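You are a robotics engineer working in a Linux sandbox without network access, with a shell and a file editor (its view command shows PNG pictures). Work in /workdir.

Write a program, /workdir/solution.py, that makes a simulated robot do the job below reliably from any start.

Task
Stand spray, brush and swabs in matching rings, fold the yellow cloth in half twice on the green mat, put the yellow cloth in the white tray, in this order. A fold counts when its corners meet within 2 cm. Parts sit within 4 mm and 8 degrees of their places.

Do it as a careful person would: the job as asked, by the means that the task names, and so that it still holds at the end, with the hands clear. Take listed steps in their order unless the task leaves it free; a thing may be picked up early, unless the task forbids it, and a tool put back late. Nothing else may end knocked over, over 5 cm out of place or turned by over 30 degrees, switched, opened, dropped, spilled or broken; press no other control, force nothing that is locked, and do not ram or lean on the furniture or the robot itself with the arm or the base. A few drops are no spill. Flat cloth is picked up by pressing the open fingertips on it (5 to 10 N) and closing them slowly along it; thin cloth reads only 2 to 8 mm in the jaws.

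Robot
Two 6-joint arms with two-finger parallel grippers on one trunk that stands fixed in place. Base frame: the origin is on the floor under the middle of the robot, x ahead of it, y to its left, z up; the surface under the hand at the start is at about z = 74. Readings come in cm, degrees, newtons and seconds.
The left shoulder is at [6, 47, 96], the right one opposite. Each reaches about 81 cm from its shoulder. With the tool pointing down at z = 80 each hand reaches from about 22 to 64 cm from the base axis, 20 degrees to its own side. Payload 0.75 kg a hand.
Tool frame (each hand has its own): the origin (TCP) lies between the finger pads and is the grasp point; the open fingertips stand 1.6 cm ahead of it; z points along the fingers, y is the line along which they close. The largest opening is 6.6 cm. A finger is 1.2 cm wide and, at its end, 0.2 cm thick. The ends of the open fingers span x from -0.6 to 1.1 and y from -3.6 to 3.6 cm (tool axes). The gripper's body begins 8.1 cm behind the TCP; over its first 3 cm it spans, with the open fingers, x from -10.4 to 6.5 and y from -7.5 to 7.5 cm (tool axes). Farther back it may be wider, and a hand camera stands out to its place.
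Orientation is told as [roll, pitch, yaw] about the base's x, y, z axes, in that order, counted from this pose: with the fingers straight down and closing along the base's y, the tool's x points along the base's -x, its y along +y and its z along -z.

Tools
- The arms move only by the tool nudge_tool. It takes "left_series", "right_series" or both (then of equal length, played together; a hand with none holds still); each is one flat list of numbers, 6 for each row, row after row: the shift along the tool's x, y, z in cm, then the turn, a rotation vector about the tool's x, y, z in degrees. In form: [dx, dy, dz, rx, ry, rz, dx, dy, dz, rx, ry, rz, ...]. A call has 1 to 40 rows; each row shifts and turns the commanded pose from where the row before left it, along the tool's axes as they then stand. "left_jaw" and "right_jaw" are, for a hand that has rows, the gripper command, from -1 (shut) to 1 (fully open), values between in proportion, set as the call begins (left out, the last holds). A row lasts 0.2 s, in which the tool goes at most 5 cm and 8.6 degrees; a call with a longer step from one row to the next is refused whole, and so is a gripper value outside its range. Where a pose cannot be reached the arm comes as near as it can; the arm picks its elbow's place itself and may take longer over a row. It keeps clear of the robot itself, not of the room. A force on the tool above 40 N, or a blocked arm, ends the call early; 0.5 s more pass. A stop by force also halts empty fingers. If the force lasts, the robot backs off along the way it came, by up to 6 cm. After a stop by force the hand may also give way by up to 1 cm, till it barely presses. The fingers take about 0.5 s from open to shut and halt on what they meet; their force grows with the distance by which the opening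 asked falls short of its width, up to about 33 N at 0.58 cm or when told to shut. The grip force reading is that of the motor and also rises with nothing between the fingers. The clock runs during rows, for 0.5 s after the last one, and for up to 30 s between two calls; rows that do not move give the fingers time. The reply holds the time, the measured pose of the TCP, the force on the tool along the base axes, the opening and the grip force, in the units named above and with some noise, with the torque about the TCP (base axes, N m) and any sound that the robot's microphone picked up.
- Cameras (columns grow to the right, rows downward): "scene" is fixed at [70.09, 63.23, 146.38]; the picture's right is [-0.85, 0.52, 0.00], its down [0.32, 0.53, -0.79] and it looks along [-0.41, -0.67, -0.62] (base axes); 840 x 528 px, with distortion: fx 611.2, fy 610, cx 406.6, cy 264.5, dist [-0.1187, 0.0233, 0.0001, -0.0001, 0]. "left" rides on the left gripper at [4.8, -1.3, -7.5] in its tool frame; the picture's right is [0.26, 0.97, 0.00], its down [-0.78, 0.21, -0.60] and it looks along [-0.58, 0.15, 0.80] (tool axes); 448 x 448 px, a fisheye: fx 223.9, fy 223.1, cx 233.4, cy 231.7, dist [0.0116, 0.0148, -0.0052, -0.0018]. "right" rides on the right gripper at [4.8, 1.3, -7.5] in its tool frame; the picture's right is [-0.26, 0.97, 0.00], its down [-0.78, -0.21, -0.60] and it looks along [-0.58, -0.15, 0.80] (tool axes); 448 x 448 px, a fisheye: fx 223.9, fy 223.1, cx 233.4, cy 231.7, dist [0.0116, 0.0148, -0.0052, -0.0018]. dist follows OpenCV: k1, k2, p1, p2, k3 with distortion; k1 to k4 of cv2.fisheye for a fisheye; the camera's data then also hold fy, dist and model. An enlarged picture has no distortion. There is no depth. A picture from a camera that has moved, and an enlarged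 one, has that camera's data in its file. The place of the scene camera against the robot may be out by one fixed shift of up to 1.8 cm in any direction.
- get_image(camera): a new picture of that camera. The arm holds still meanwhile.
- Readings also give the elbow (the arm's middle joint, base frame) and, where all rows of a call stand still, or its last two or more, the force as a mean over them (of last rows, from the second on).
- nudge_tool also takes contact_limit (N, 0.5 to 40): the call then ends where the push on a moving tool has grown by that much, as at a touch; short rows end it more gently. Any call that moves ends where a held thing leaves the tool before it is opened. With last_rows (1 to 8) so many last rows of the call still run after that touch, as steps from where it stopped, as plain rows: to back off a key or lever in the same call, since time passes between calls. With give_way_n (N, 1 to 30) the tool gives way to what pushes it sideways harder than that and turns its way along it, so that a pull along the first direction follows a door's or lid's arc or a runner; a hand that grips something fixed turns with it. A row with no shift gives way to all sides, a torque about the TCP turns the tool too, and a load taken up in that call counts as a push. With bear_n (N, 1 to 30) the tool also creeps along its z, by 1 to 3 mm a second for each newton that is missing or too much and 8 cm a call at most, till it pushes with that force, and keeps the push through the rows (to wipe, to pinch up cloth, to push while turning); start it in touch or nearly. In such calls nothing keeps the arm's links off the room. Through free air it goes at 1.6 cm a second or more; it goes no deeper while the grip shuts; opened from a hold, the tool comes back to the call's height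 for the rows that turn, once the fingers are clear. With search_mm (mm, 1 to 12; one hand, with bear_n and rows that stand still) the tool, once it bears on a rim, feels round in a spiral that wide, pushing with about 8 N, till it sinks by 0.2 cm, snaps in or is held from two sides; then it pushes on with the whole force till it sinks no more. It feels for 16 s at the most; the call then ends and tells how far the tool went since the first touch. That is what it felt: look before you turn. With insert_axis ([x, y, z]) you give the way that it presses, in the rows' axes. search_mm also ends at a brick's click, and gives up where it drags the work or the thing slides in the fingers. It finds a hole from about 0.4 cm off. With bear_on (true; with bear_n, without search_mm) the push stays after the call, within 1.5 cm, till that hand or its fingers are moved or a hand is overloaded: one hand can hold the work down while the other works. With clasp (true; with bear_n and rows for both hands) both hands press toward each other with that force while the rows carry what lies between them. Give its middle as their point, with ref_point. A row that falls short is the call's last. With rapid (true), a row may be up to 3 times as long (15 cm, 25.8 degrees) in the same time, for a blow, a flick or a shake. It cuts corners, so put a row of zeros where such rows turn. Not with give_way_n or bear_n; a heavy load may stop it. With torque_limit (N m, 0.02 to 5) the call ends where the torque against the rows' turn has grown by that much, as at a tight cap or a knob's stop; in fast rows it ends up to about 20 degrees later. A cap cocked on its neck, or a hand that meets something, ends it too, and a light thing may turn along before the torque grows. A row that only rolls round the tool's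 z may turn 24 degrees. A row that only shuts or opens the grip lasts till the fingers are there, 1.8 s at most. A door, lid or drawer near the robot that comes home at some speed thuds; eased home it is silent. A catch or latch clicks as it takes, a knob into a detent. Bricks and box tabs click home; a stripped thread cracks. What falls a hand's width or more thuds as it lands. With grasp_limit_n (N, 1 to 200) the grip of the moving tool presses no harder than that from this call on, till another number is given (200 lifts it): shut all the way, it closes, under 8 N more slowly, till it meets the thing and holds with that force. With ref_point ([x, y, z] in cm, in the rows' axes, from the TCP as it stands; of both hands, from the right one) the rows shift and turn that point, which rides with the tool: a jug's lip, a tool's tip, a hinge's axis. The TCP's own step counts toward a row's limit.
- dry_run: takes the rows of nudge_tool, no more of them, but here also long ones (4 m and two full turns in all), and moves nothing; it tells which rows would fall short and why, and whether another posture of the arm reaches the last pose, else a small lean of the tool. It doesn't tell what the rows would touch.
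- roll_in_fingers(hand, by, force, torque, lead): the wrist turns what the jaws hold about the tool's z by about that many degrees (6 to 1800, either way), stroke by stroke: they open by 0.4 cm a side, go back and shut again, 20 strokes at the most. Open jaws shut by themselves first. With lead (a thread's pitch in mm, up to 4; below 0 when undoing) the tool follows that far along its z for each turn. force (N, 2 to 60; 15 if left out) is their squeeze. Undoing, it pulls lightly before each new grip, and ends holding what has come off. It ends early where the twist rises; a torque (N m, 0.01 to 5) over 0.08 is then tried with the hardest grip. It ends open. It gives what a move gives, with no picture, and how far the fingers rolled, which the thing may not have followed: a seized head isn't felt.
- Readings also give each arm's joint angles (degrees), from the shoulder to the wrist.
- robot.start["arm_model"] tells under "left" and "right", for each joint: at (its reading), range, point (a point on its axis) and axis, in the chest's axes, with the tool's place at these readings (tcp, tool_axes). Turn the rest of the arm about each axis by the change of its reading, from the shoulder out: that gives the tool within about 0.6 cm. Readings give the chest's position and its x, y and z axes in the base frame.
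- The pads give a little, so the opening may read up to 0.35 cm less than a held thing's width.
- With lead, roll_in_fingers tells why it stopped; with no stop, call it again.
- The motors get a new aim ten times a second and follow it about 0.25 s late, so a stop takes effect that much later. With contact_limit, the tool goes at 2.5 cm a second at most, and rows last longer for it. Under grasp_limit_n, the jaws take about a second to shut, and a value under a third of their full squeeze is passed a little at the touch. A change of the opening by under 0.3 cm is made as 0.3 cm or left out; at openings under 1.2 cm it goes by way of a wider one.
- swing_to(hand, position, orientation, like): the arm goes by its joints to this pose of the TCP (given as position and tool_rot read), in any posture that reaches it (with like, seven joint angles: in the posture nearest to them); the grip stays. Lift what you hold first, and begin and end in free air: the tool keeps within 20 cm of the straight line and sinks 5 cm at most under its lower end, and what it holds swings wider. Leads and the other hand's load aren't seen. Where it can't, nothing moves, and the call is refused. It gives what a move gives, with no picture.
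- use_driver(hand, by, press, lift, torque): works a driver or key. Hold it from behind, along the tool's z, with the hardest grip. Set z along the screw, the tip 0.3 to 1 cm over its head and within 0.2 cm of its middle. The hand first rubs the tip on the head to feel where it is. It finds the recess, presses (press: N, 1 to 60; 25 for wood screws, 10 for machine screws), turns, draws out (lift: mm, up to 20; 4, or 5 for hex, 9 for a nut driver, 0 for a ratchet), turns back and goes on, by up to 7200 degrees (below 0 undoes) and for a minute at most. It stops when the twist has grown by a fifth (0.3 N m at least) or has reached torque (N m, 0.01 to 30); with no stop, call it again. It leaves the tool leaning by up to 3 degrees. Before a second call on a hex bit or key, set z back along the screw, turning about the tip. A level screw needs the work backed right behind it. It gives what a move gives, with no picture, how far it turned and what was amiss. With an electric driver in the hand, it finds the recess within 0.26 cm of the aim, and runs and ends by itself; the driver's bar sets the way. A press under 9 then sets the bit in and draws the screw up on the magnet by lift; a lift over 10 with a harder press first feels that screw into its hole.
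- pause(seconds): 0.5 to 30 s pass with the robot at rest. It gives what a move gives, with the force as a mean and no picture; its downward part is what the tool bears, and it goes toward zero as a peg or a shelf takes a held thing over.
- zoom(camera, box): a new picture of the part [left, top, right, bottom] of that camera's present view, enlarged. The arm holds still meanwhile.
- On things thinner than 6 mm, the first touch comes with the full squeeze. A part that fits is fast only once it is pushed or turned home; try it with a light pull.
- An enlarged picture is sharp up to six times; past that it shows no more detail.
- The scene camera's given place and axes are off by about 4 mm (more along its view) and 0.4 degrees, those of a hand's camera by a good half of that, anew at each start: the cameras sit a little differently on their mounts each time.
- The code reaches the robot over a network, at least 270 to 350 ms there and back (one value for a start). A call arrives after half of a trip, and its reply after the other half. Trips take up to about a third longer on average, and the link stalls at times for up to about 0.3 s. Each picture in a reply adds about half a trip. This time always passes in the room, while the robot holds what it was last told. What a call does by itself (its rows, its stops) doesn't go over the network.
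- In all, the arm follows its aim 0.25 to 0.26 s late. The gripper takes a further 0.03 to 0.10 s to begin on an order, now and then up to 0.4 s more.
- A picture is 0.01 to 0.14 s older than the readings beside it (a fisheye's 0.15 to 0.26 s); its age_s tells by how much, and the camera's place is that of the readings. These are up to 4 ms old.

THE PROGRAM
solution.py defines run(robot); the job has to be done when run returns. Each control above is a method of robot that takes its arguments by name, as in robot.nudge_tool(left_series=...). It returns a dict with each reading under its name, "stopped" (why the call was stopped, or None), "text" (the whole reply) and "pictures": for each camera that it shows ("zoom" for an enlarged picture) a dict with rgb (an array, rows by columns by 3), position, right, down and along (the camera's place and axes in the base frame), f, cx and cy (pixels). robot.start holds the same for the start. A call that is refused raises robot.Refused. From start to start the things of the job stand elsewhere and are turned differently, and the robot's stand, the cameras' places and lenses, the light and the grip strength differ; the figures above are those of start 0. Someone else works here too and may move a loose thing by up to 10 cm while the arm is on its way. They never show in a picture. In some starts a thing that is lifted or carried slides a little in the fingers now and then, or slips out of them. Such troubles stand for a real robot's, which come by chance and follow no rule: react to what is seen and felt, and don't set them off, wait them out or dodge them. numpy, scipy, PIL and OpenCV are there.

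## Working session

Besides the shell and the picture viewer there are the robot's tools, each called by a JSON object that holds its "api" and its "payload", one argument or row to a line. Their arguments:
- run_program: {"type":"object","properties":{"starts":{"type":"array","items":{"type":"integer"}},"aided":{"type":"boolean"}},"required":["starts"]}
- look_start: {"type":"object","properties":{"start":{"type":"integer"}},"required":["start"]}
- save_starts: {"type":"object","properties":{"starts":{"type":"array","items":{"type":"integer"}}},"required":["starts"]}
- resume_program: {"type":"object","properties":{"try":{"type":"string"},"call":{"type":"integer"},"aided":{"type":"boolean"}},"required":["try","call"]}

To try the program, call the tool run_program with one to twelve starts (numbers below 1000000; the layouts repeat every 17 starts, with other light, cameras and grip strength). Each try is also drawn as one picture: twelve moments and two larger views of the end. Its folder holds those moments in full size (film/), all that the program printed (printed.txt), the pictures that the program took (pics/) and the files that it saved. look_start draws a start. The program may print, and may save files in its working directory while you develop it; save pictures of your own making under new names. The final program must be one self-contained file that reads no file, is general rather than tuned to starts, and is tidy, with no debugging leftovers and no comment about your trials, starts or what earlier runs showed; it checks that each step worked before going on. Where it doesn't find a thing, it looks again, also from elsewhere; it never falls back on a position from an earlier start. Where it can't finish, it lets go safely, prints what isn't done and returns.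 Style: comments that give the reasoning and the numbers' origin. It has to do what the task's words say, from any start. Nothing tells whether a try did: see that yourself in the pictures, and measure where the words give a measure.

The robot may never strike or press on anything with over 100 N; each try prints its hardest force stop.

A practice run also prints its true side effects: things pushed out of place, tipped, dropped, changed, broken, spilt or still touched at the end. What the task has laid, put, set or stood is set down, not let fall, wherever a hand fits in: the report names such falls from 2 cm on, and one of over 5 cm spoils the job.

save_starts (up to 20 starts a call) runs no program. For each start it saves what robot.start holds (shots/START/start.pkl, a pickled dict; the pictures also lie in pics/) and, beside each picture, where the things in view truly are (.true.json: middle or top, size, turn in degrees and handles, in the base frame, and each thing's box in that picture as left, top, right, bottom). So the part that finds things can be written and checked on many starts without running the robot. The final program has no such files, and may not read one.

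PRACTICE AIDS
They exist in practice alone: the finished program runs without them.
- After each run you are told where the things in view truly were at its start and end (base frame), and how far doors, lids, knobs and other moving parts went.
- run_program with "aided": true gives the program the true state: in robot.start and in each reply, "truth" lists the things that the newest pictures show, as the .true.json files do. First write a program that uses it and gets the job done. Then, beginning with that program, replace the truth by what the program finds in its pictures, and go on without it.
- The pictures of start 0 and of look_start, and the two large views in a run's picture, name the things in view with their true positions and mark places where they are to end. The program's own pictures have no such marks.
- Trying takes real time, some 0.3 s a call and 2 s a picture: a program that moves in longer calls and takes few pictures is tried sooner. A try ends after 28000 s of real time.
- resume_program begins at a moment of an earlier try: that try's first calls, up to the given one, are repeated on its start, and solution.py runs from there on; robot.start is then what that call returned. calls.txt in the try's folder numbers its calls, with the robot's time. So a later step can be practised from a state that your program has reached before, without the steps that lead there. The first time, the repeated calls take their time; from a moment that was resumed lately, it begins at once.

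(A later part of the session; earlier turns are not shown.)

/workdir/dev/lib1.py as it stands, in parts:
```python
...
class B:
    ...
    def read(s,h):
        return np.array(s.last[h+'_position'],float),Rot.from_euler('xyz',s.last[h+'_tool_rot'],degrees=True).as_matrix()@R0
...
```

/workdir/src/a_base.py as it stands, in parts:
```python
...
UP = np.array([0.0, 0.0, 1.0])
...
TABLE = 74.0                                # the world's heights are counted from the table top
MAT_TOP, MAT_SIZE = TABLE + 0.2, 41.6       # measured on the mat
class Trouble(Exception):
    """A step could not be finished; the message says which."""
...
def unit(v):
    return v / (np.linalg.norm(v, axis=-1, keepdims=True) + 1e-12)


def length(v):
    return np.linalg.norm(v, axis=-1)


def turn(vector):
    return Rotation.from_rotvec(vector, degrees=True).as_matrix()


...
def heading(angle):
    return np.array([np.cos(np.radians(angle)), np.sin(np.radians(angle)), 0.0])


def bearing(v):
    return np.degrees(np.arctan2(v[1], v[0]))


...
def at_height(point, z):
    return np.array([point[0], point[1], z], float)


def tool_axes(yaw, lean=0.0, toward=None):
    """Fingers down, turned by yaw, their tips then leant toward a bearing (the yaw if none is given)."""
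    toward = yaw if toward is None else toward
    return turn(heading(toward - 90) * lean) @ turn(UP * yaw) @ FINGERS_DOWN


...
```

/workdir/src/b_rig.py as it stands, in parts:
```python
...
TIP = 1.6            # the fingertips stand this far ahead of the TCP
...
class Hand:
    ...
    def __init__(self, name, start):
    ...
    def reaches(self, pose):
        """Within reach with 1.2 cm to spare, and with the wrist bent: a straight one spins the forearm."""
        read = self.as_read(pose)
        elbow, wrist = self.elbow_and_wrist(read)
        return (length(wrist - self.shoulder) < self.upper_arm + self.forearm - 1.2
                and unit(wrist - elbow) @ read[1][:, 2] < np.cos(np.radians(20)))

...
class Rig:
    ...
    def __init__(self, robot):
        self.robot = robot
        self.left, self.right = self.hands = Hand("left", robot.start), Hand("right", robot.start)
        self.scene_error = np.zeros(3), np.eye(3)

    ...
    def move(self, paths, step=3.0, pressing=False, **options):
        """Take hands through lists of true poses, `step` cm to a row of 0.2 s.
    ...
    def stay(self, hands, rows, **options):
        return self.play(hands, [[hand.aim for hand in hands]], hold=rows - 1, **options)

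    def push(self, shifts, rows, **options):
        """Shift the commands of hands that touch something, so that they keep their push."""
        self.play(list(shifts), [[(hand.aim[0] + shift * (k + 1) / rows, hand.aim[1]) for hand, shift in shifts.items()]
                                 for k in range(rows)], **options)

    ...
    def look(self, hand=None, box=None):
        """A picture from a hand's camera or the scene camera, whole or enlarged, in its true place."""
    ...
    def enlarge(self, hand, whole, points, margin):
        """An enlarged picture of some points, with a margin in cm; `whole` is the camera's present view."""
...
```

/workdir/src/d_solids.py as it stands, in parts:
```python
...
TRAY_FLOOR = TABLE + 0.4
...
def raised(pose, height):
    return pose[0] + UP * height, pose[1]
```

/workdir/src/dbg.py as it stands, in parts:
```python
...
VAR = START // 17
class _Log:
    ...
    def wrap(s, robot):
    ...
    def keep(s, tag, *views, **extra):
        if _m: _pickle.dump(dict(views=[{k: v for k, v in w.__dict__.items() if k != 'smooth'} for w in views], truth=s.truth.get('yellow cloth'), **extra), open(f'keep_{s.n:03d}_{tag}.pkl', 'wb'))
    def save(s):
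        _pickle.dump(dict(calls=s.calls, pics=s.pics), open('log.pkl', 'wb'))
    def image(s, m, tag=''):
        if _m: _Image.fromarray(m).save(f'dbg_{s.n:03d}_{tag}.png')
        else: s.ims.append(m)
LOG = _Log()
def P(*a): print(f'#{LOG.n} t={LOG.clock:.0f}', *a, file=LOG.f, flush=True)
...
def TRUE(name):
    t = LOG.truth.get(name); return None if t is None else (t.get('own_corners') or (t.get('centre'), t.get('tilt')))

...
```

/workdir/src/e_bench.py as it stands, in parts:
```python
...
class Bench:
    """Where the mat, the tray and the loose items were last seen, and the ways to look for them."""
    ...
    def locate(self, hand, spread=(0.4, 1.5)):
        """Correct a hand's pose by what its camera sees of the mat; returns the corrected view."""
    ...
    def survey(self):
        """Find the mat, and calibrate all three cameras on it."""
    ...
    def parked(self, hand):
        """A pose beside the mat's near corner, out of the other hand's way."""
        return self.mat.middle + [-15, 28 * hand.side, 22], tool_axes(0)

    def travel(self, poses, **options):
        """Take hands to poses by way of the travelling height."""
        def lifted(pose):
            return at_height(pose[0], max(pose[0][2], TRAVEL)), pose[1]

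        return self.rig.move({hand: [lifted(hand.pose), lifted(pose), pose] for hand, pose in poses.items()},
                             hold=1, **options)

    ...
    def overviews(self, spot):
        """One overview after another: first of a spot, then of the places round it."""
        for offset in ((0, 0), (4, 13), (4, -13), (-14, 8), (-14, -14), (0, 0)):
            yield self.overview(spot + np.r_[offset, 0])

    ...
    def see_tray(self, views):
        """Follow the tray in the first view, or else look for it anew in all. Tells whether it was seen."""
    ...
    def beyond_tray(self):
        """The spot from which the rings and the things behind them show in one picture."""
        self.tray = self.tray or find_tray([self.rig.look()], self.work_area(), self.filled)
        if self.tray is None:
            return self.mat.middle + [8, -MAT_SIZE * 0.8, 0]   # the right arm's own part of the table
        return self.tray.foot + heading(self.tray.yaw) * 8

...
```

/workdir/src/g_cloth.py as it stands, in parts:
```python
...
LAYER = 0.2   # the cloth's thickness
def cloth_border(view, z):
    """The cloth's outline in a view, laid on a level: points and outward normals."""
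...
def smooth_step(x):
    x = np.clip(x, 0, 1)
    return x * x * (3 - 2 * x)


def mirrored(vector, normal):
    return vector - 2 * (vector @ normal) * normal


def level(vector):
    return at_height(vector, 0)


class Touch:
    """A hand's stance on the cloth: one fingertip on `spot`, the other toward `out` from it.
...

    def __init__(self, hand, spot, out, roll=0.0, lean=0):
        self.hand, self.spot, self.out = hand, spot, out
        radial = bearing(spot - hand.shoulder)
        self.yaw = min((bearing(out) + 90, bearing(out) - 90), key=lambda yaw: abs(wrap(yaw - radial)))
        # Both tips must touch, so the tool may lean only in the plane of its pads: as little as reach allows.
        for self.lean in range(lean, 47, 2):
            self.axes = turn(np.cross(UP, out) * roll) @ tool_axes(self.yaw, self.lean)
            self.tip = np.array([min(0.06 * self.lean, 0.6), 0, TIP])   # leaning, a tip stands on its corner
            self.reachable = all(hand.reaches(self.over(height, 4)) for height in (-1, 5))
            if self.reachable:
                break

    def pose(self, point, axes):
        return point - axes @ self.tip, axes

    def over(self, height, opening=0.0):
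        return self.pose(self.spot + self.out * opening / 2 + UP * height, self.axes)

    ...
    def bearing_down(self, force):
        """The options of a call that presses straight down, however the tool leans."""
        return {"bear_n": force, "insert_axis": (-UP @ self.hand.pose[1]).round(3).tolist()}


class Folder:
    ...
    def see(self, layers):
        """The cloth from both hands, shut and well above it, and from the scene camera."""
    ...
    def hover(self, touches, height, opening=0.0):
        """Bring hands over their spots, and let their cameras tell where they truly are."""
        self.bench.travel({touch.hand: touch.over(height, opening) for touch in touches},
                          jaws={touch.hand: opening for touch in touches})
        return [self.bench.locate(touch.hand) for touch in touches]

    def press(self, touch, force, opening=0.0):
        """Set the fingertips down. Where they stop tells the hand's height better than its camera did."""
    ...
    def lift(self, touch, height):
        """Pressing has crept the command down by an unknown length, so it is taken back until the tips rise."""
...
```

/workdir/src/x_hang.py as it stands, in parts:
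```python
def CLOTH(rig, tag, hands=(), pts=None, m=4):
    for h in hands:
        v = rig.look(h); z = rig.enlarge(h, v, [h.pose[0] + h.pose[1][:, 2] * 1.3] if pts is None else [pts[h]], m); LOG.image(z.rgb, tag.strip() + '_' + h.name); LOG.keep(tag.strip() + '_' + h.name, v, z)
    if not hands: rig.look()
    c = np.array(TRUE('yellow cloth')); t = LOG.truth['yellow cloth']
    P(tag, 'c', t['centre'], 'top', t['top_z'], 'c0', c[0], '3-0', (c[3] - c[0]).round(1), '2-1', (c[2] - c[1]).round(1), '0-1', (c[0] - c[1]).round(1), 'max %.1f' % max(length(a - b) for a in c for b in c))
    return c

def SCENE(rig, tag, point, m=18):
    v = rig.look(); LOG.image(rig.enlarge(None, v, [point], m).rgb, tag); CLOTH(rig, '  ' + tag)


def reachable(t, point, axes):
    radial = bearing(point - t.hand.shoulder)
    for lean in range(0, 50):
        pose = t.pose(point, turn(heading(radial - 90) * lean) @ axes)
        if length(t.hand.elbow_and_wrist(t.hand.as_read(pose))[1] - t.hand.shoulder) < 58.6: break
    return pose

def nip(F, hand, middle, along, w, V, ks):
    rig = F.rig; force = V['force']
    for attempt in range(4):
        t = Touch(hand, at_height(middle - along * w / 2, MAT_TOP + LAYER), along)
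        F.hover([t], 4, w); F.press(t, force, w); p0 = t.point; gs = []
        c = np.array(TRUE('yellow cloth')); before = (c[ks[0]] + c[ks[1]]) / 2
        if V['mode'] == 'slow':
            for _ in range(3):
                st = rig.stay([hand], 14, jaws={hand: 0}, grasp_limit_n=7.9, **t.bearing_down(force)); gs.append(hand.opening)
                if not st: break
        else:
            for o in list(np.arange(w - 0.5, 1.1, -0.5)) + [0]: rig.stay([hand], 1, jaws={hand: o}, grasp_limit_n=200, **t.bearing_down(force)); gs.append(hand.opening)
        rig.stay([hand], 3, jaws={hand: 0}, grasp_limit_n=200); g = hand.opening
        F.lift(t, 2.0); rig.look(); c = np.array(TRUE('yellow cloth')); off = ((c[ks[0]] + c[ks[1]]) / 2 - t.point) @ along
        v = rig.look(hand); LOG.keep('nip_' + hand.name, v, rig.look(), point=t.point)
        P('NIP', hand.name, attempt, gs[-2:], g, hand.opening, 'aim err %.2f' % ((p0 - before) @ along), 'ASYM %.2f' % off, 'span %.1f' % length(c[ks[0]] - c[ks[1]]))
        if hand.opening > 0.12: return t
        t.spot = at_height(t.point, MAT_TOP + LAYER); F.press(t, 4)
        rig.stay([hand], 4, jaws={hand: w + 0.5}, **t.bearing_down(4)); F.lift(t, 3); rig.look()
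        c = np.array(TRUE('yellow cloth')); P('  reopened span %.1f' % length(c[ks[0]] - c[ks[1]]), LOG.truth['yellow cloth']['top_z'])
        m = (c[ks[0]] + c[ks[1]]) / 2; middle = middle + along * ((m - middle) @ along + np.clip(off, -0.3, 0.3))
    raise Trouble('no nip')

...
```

View /tmp/m.png

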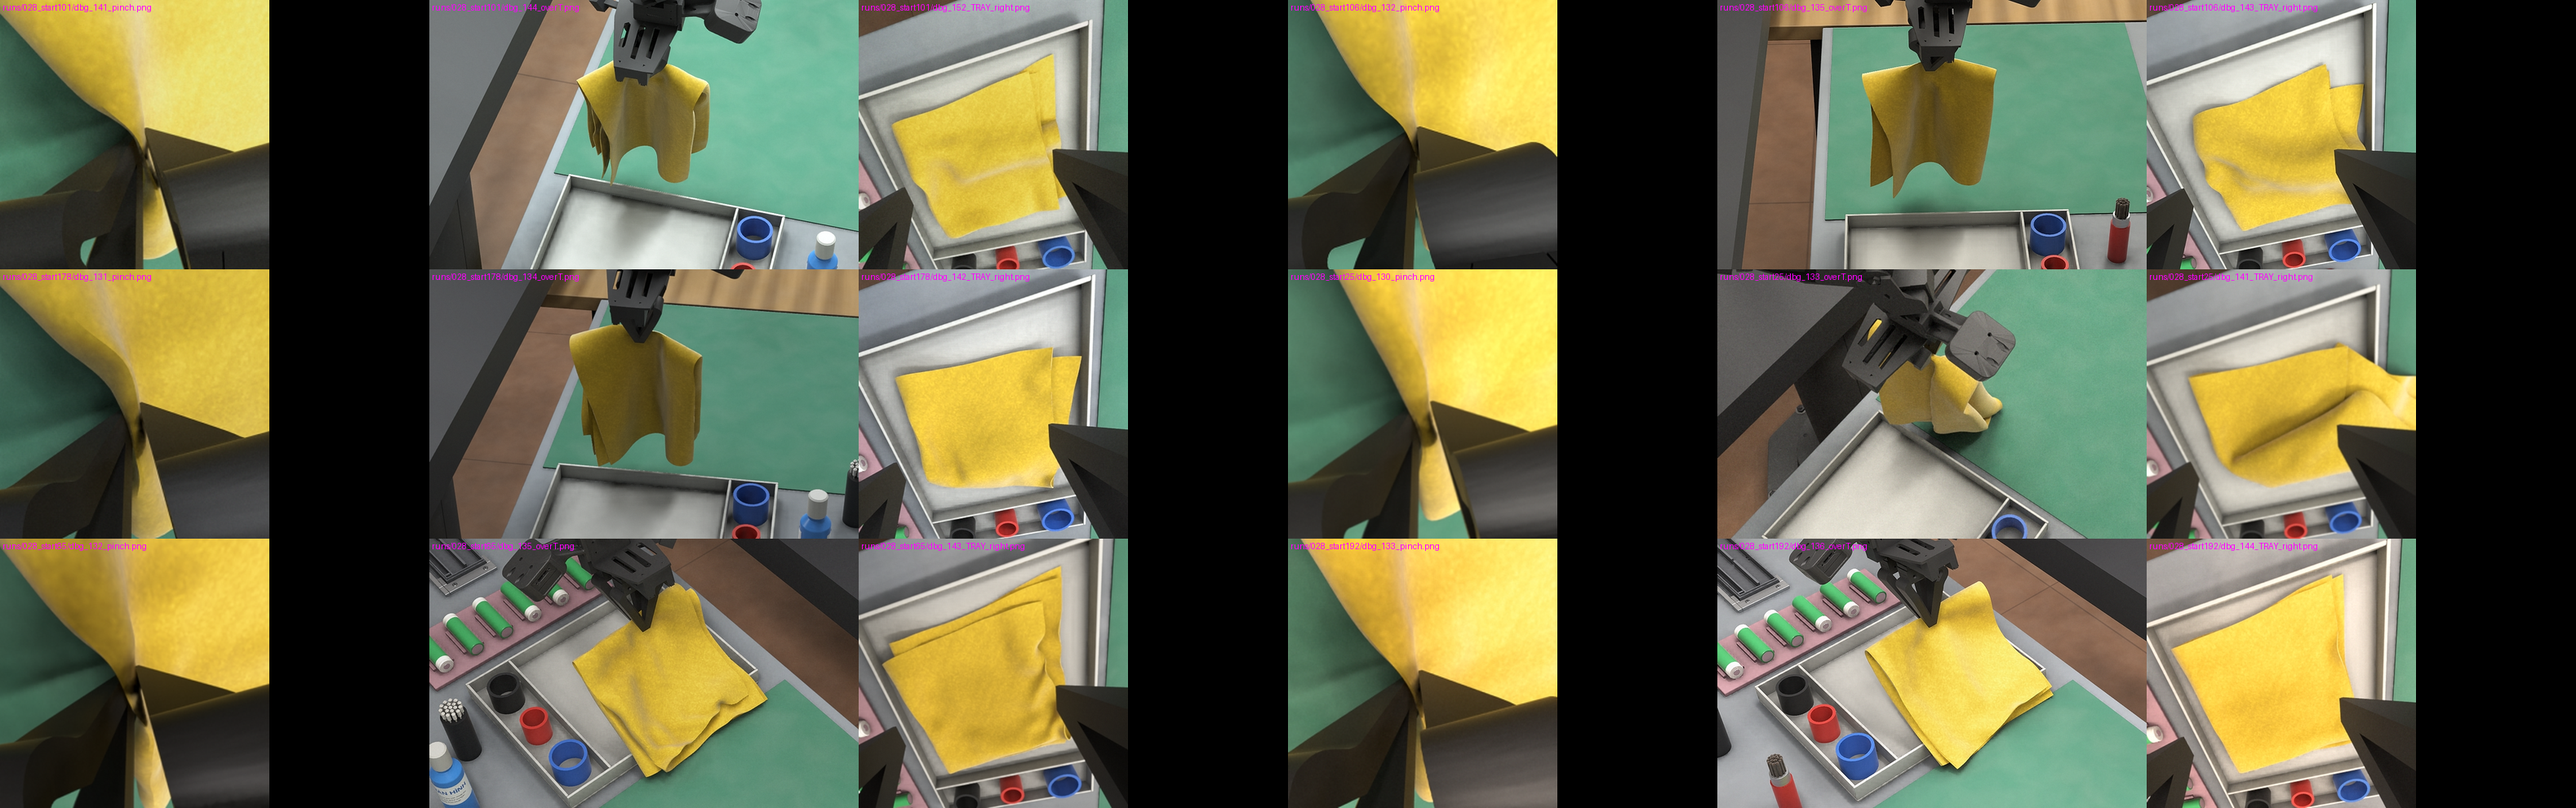

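```bash
cd /workdir/src; cp x_hang.py old/x_hang_028.py; grep -n "def tool_axes" -A8 a_base.py; grep -n "def raised" -A4 a_base.py; grep -n "def blend" -A6 a_base.py; grep -n "^[A-Z_]* = " a_base.py c_mat.py d_solids.py; cat mk.sh; cat ../dev/f.sh; grep -h FOLD1 ../runs/028_*/out.txt | cut -c1-110
```

```text
63:def tool_axes(yaw, lean=0.0, toward=None):
64-    """Fingers down, turned by yaw, their tips then leant toward a bearing (the yaw if none is given)."""
65-    toward = yaw if toward is None else toward
66-    return turn(heading(toward - 90) * lean) @ turn(UP * yaw) @ FINGERS_DOWN
67-
68-
69-def blend(a, b, share):
70-    """The pose that lies a share of the way from pose a to pose b."""
71-    return a[0] + share * (b[0] - a[0]), turn(share * turn_vector(b[1] @ a[1].T)) @ a[1]
69:def blend(a, b, share):
70-    """The pose that lies a share of the way from pose a to pose b."""
71-    return a[0] + share * (b[0] - a[0]), turn(share * turn_vector(b[1] @ a[1].T)) @ a[1]
72-
73-
74-# ---------------------------------------------------------------- cameras
75-
a_base.py:9:UP = np.array([0.0, 0.0, 1.0])
a_base.py:10:FINGERS_DOWN = np.diag([-1.0, 1.0, -1.0])   # the tool's axes at roll = pitch = yaw = 0
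a_base.py:11:TABLE = 74.0                                # the world's heights are counted from the table top
d_solids.py:43:ITEMS = (Item("spray", "blue", 1.6, 7.8, 1.0, 11.2, 6.0, 6.6),
d_solids.py:46:RING_HEIGHT = 3.0
d_solids.py:47:TRAY_FLOOR = TABLE + 0.4
d_solids.py:48:TRAY_SIZE = np.array([26.0, 20.6])
d_solids.py:49:RINGS_FROM_MIDDLE = 10.1        # along the tray, from its middle to the row of rings
d_solids.py:50:WELL_FROM_MIDDLE = -2.7         # and to the middle of the 19.8 cm square well for the cloth
d_solids.py:85:TINTS = {"blue": np.array([-3.0, 0, 3.0]), "red": np.array([2.2, -2.2, 0]), "black": -np.ones(3), "white": np.ones(3)}
d_solids.py:246:GRIPPER_BOXES = np.array([[[-3.2, -7.7, -12.0], [3.2, 7.7, -8.1]], [[-4.0, -4.0, -24.0], [4.0, 4.0, -12.0]],
#!/bin/bash
cd /workdir/src; cat a_base.py dbg.py "$@" > ../solution.py; python3 -m py_compile ../solution.py && date
#!/bin/bash
cd /workdir; python3 dev/rs.py "$1" "$2" 220 | sed -E "s/ c \[[^]]*\]//; s/ c0 \[[^]]*\]//; s/'//g; s/mode: slow, force: 8, //; s/, carry: drag//" | cut -c1-${3:-130}
#43 t=74 FOLD1 c [37.5, 11.5, 74.4] top 75.5 c0 [30.9 29.1 74.4] 3-0 [-2.8 -2.6 -0.1] 2-1 [ 0.7 -2.4 -0.1] 0-1
#43 t=81 FOLD1 c [37.6, 11.7, 74.4] top 75.6 c0 [29.6 28.5 74.5] 3-0 [ 0.1 -0.9 -0.2] 2-1 [ 0.3 -0.8 -0.1] 0-1
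#43 t=82 FOLD1 c [37.7, 11.8, 74.4] top 75.5 c0 [30.2 28.9 74.3] 3-0 [ 0.3 -1.  -0.2] 2-1 [ 0.5 -0.9 -0.1] 0-1
#43 t=77 FOLD1 c [37.9, 11.7, 74.4] top 75.5 c0 [30.3 28.7 74.5] 3-0 [ 0.3 -0.9 -0.2] 2-1 [ 0.2 -0.9 -0.1] 0-1
#43 t=74 FOLD1 c [38.1, 11.3, 74.4] top 75.6 c0 [29.9 27.9 74.5] 3-0 [ 0.1 -1.2 -0.2] 2-1 [ 0.6 -0.3  0. ] 0-1
#44 t=76 FOLD1 c [37.6, 12.3, 74.4] top 75.6 c0 [30.3 28.8 74.6] 3-0 [ 0.2  0.1 -0.3] 2-1 [-2.2  0.2 -0.1] 0-1
#43 t=77 FOLD1 c [37.7, 11.7, 74.4] top 75.5 c0 [30.  28.6 74.5] 3-0 [ 0.1 -1.  -0.2] 2-1 [ 0.2 -0.7 -0.1] 0-1
#44 t=77 FOLD1 c [37.6, 11.8, 74.3] top 75.5 c0 [29.9 28.8 74.3] 3-0 [ 0.4 -0.9 -0.2] 2-1 [ 0.5 -1.  -0.1] 0-1
#43 t=83 FOLD1 c [37.8, 11.5, 74.4] top 75.6 c0 [29.8 28.2 74.5] 3-0 [ 0.4 -0.8 -0.2] 2-1 [ 0.4 -0.2 -0.1] 0-1
#43 t=84 FOLD1 c [37.8, 11.7, 74.3] top 75.6 c0 [30.2 28.8 74.3] 3-0 [ 0.4 -1.  -0.2] 2-1 [ 0.6 -0.9 -0.1] 0-1
#43 t=82 FOLD1 c [37.9, 11.7, 74.4] top 75.5 c0 [30.5 28.7 74.5] 3-0 [ 0.2 -0.8 -0.2] 2-1 [ 0.6 -0.9 -0.1] 0-1
#43 t=86 FOLD1 c [37.7, 11.3, 74.4] top 75.6 c0 [29.9 28.2 74.5] 3-0 [ 0.2 -1.  -0.2] 2-1 [ 0.5 -0.9 -0.1] 0-1
```

```bash
cd /workdir/src; python3 - <<'E'
s=open('g_cloth.py').read()
old=s[s.index('    def __init__(self, hand, spot, out, roll=0.0, lean=0):'):s.index('    def pose(self, point, axes):')]
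new='''    def __init__(self, hand, spot, out, roll=0.0, yaw=None, lean=0):
        self.hand, self.spot, self.out, self.roll = hand, spot, out, roll
        radial = bearing(spot - hand.shoulder)
        wish = radial if yaw is None else yaw
        self.yaw = min((bearing(out) + 90, bearing(out) - 90), key=lambda yaw: abs(wrap(yaw - wish)))
        outward = 1 if abs(wrap(self.yaw - radial)) < 90 else -1
        # Both tips must touch, so the tool may lean only in the plane of its pads: as little as reach allows.
        for self.lean in outward * np.arange(lean, 47, 2):
            self.axes = self.rolled(roll)
            self.tip = np.array([np.clip(0.06 * self.lean, -0.6, 0.6), 0, TIP])   # leaning, a tip stands on its corner
            self.reachable = all(hand.reaches(self.over(height, 4)) for height in (-1, 5))
            if self.reachable:
                break

    def rolled(self, roll):
        return turn(np.cross(UP, self.out) * roll) @ tool_axes(self.yaw, self.lean)

'''
open('g_cloth.py','w').write(s.replace(old,new))
h=open('x_hang.py').read()
head=h[:h.index('def nip(')]
open('x_turn.py','w').write(head+'''
def rel(t, c):
    d = c - t.point; return np.array([d @ t.out, d @ np.cross(UP, t.out), d[2]]).round(1)

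def nip(F, hand, middle, along, w, ks):
    rig = F.rig; force = 8
    for attempt in range(4):
        t = Touch(hand, at_height(middle - along * w / 2, MAT_TOP + LAYER), along, yaw=90)
        F.hover([t], 4, w); F.press(t, force, w); p0 = t.point; gs = []
        c = np.array(TRUE('yellow cloth')); before = (c[ks[0]] + c[ks[1]]) / 2
        for _ in range(3):
            st = rig.stay([hand], 14, jaws={hand: 0}, grasp_limit_n=7.9, **t.bearing_down(force)); gs.append(hand.opening)
            if not st: break
        rig.stay([hand], 3, jaws={hand: 0}, grasp_limit_n=200); g = hand.opening
        F.lift(t, 2.0); s = rig.look(); c = np.array(TRUE('yellow cloth')); off = ((c[ks[0]] + c[ks[1]]) / 2 - t.point) @ along
        v = rig.look(hand); LOG.keep('nip_' + hand.name, v, s, point=t.point)
        P('NIP', hand.name, attempt, gs[-2:], g, hand.opening, 'aim err %.2f' % ((p0 - before) @ along), 'ASYM %.2f' % off, 'span %.1f' % length(c[ks[0]] - c[ks[1]]))
        if hand.opening > 0.12 and (abs(off) < 0.45 or attempt > 1): return t
        t.spot = at_height(t.point, MAT_TOP + LAYER); F.press(t, 4)
        rig.stay([hand], 4, jaws={hand: w + 0.5}, **t.bearing_down(4)); F.lift(t, 3); rig.look()
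        c = np.array(TRUE('yellow cloth')); P('  reopened span %.1f' % length(c[ks[0]] - c[ks[1]]), LOG.truth['yellow cloth']['top_z'])
        m = (c[ks[0]] + c[ks[1]]) / 2; middle = middle + along * ((m - middle) @ along + np.clip(off, -0.2, 0.2))
    raise Trouble('no nip')

def rim_in(view, guess, out, z):
    pts, ns = cloth_border(view, z); side = np.cross(UP, out)
    use = (ns @ out > 0.7) & (np.abs((pts - guess) @ side) < 1.5) & (np.abs((pts - guess) @ out) < 2.0)
    return guess + out * np.median((pts[use] - guess) @ out) if use.sum() > 3 else guess

def pinch(F, hand, rim, out, d, layers, roll, force=7, least=0.12, lift=2.5, **stance):
    rig = F.rig; w = d + 1.0
    for attempt in range(3):
        t = Touch(hand, at_height(rim - out * d, MAT_TOP + layers * LAYER * 0.7), out, roll, **stance)
        r = rim_in(F.hover([t], 4, w)[0], rim, out, MAT_TOP + 0.15); P('  rim', r - rim); rim = r; t.spot = at_height(rim - out * d, t.spot[2])
        F.press(t, force, w); p0 = t.spot
        for o in list(np.arange(w - 0.7, 1.15, -0.7)) + [0]:
            rig.push({hand: level(t.spot + out * o / 2 - t.point)}, 2, jaws={hand: o}, grasp_limit_n=200, **t.bearing_down(force))
        rig.stay([hand], 3, jaws={hand: 0}, grasp_limit_n=200); g = hand.opening; drift = level(t.point - t.spot)
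        if hand.opening > least:
            t.grip = p0; F.lift(t, lift); v = rig.look(hand); z = rig.enlarge(hand, v, [t.point], 6)
            c = np.array(TRUE('yellow cloth'))
            P('PINCHED', hand.name, attempt, t.lean, g, hand.opening, 'aim %.1f drift %.1f' % ((p0 - rim + out * d) @ out, drift @ out), 'c1', rel(t, c[1]), 'c2', rel(t, c[2]))
            LOG.image(z.rgb, 'pinch'); LOG.keep('pinch', v, z, point=t.point); return t
        P('EMPTY', hand.name); rig.stay([hand], 2, jaws={hand: 2}); F.lift(t, 3)
    raise Trouble('no pinch')

def lay(F, ts, ends, yaw, u, hang, extra, power, tag, clear=1.0):
    rig = F.rig; high = ends[0][2] + hang + clear; axes = [turn(UP * yaw) @ t.axes for t in ts]; starts = [t.point for t in ts]
    rig.move({t.hand: [reachable(t, at_height(p, z), t.axes) for z in np.linspace(p[2], high, 5)] for t, p in zip(ts, starts)}, step=1.2, hold=1)
    m0, m1 = np.mean(starts, 0), np.mean(ends, 0) - u * (hang + extra)
    def carried(e, p, x): return at_height(m0 + (m1 - m0) * x + turn(UP * yaw * x) @ ((p - m0) * (1 - x) + x * turn(-UP * yaw) @ (e - np.mean(ends, 0))), high)
    rig.move({t.hand: [reachable(t, carried(e, p, x), turn(UP * yaw * x) @ t.axes) for x in np.linspace(0.05, 1, 20)] for t, e, p in zip(ts, ends, starts)}, step=1.5, hold=1)
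    SCENE(rig, 'turned' + tag, np.mean([t.point for t in ts], 0) - UP * 6, 20); P('  gaps', *[t.hand.opening for t in ts], 'miss', *[t.point - carried(e, p, 1) for t, e, p in zip(ts, ends, starts)])
    s = np.linspace(0, 1, 13)
    def path(t, e, a, ss): return [reachable(t, e - u * (hang + extra) * (1 - x) + UP * (hang + clear) * (1 - x ** power), a) for x in ss]
    rig.move({t.hand: path(t, e, a, s[1:]) for t, e, a in zip(ts, ends, axes)}, step=1.2, hold=1)
    SCENE(rig, 'down' + tag, np.mean([t.point for t in ts], 0) - u * 5, 20); P('  miss', *[t.point - e for t, e in zip(ts, ends)])
    rig.stay([t.hand for t in ts], 2, jaws={t.hand: 2.4 for t in ts})
    rig.move({t.hand: [reachable(t, t.point + UP * 5, t.hand.pose[1])] for t in ts}, step=1.0)

def flip2(F, bench, sheet, V):
    rig, R, L, mat = F.rig, bench.right, bench.left, bench.mat; o = sheet.outline
    c = np.array(TRUE('yellow cloth')); c[:, 2] = MAT_TOP; a, b = (c[1] + c[2]) / 2, (c[0] + c[3]) / 2
    away = unit(b - a); right = np.cross(away, UP)
    wide = ((o[np.abs((o - a) @ away - 2.5) < 1] - a) @ right).max()
    def rim(e):
        m = a + right * e; return m - away * ((o[np.abs((o - m) @ right) < 1] - m) @ -away).max()
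    bench.travel({h: (at_height([31, a[1] - 8 + 14 * h.side], TABLE + 18), tool_axes(90 * h.side)) for h in rig.hands}, step=4.0)
    T = {}
    for h in ((R, L) if V['first'] == 'R' else (L, R)):
        e = V['e'] if h is L else wide - V['e2']
        T[h] = pinch(F, h, rim(e), -away, V['d'], 2, V['roll'], yaw=90 * h.side, lean=10, lift=1.5)
    ts = [T[L], T[R]]; insets = [level(t.grip - a) for t in ts]; P('  insets', *insets, 'wide %.1f' % wide)
    SCENE(rig, 'both', (ts[0].point + ts[1].point) / 2 + UP * 4, 16)
    ends = [at_height(b + mirrored(i, away) + away * V['over'], MAT_TOP + 1.2) for i in insets]; ps = [t.point for t in ts]
    def pose(k, x):
        t = ts[k]; p = ps[k] + (1 - np.cos(np.pi * x)) / 2 * (ends[k] - ps[k]) + UP * V['H'] * np.sin(np.pi * x)
        return reachable(t, p, t.rolled(t.roll * (1 - x)))
    rig.move({t.hand: [pose(k, x) for x in np.linspace(0.05, 0.5, 10)] for k, t in enumerate(ts)}, step=1.2, hold=1)
    SCENE(rig, 'up2', (ts[0].point + ts[1].point) / 2 - UP * 3, 16)
    rig.move({t.hand: [pose(k, x) for x in np.linspace(0.55, 0.8, 6)] for k, t in enumerate(ts)}, step=1.2, hold=1); LOG.keep('near', bench.locate(L), bench.locate(R), rig.look())
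    rig.move({t.hand: [pose(k, x) for x in np.linspace(0.85, 0.999, 4)] for k, t in enumerate(ts)}, step=0.8, hold=1)
    SCENE(rig, 'down2', (ts[0].point + ts[1].point) / 2 - away * 5, 14); c2 = np.array(TRUE('yellow cloth'))
    P('  moved', level(c2[0] - c[0]), 'miss', *[t.point - e for t, e in zip(ts, ends)], L.opening, R.opening)
    LOG.keep('down2', rig.look(L), rig.look(R))
    if V['wipe']:
        rig.move({h: [(h.pose[0] + away * 1.6, h.pose[1])] for h in rig.hands}, step=0.6, hold=1, jaws={h: 4.0 for h in rig.hands})
        rig.move({t.hand: [reachable(t, at_height(t.point + away * 2.5, MAT_TOP + 1.4), t.hand.pose[1])] for t in ts}, step=0.6)
    else:
        rig.move({h: [(h.pose[0] + away * 0.7 + UP * 0.3, h.pose[1])] for h in rig.hands}, step=0.5, hold=1, jaws={h: 2.6 for h in rig.hands})
    rig.move({h: [raised(h.pose, 5), (h.pose[0] + UP * 12 - right * 6 * h.side - away * 6, h.pose[1])] for h in rig.hands}, step=1.2)

def transfer(F, bench, sheet, V):
    rig, R = F.rig, bench.right
    for views in bench.overviews(bench.beyond_tray()):
        if bench.see_tray(views): break
    tray = bench.tray; o = sheet.outline; out, side = -sheet.away, sheet.left
    middle = out * ((o @ out).max() + (o @ out).min()) / 2 + side * ((o @ side).max() + (o @ side).min()) / 2 + UP * MAT_TOP
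    rim = middle + out * ((o[np.abs((o - middle) @ side) < 1] - middle) @ out).max()
    bench.travel({R: (at_height([40, -8], TABLE + 17), tool_axes(-80))}, step=4.0)
    t = pinch(F, R, rim, out, V['dT'], 4, V['rT'], yaw=-90); p = t.point
    u = heading(tray.yaw - 90); yaw = wrap(bearing(u) - bearing(out)); end = at_height(tray.well + u * 5.6, TRAY_FLOOR + 1.0)
    Lt = V['L']; c0 = level(t.grip - out * Lt); c1 = level(end - u * (Lt + 2))
    s = np.linalg.solve(np.c_[out[:2], u[:2]], (c1 - c0)[:2]); knee = c0 + out * s[0]; r = min(s)
    def at(x):
        a, b = knee - out * r, knee + u * r
        c = (1 - x) ** 2 * a + 2 * x * (1 - x) * knee + x * x * b; d = unit((1 - x) * (knee - a) + x * (b - knee))
        return c + d * Lt, wrap(bearing(d) - bearing(out))
    H = V['HT']; path = [reachable(t, at_height(t.grip, MAT_TOP + 3), t.axes)]
    for x in np.linspace(0.05, 1, 20):
        q, y = at(x); path.append(reachable(t, at_height(q, MAT_TOP + 3 + (H - 3) * smooth_step(x / 0.6)), turn(UP * y) @ t.axes))
    axes = turn(UP * yaw) @ t.axes
    rig.move({R: path[:13]}, step=1.0, hold=1); SCENE(rig, 'curve', t.point - UP * 3, 17)
    rig.move({R: path[13:] + [reachable(t, at_height(end - u * 5, MAT_TOP + H), axes)]}, step=1.0, hold=1); SCENE(rig, 'overT', t.point - UP * 3 - u * 4, 17)
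    LOG.keep('overT', bench.locate(R), rig.look())
    rig.move({R: [reachable(t, end - u * 5 * (1 - x) + UP * (MAT_TOP + H - end[2]) * (1 - x ** 1.4), axes) for x in np.linspace(0.2, 1, 5)]}, step=1.0, hold=1)
    CLOTH(rig, '  laid')
    rig.stay([R], 2, jaws={R: 2.4})
    rig.move({R: [raised(R.pose, 6)]}, step=1.0)
    bench.travel({R: (at_height(tray.well - heading(0) * 5, TABLE + 18), tool_axes(0))}, jaws={R: 6.6})
    CLOTH(rig, 'TRAY', [R], {R: tray.well}, 12); P('well', tray.well, TRUE('white tray'))

def run(robot):
    robot = LOG.wrap(robot)
    try:
        V = dict(e=3.0, e2=2.2, H=9, d=(3.3, 4.2)[VAR % 2], roll=(7.5, 10.5)[VAR // 2 % 2], first='RL'[VAR // 4 % 2], wipe=VAR // 3 % 2, over=-0.3, dT=3.2, rT=12, L=11, HT=(6, 8)[VAR % 2]); P('V', V)
        bench = Bench(robot); bench.survey(); rig = bench.rig; mat = bench.mat
        F = Folder(bench); sheet = F.see(1); hands = rig.hands; L, R = hands
        away, left = heading(mat.yaw), heading(mat.yaw + 90); cs = np.array(TRUE('yellow cloth'))
        mids = [(cs[0] + cs[3]) / 2 - sheet.left * 1.6 - sheet.away * 0.1, (cs[1] + cs[2]) / 2 + sheet.left * 1.6 + sheet.away * 0.1]
        ts = [nip(F, h, m, sheet.away, 4.45, ks) for h, m, ks in zip(hands, mids, ((0, 3), (1, 2)))]
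        half = length(mids[0] - mids[1]) / 2; yaw = wrap(mat.yaw - bearing(ts[0].point - ts[1].point))
        centre = mat.middle + left * (-0.5 - mat.middle[1]) - away * 2.4
        ends = [centre + away * half * h.side + UP * 0.6 for h in hands]
        lay(F, ts, ends, yaw, -left, 16.1 - 2.4, 5, 1.4, '1', 2.0)
        sheet = F.see(2); CLOTH(rig, 'FOLD1', [L], {L: sheet.middle}, 17)
        flip2(F, bench, sheet, V)
        sheet = F.see(4); c = CLOTH(rig, 'FOLD2', [L], {L: sheet.middle}, 11)
        bench.travel({L: bench.parked(L)}, step=4.0)
        transfer(F, bench, sheet, V)
    except Exception as e:
        import traceback; P('TROUBLE', traceback.format_exc()[-700:])
    finally:
        LOG.save()
''')
E
grep -n "def raised" -A4 *.py | head; ./mk.sh b_rig.py c_mat.py d_solids.py e_bench.py f_items.py g_cloth.py x_turn.py; python3 -c "
print([17*v+l for v,l in enumerate([0,2,3,4,5,6,7,9,10,11,12,15])])"
```

```text
d_solids.py:265:def raised(pose, height):
d_solids.py-266-    return pose[0] + UP * height, pose[1]
d_solids.py-267-
d_solids.py-268-
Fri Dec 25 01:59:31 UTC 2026
[0, 19, 37, 55, 73, 91, 109, 128, 146, 164, 182, 202]
```

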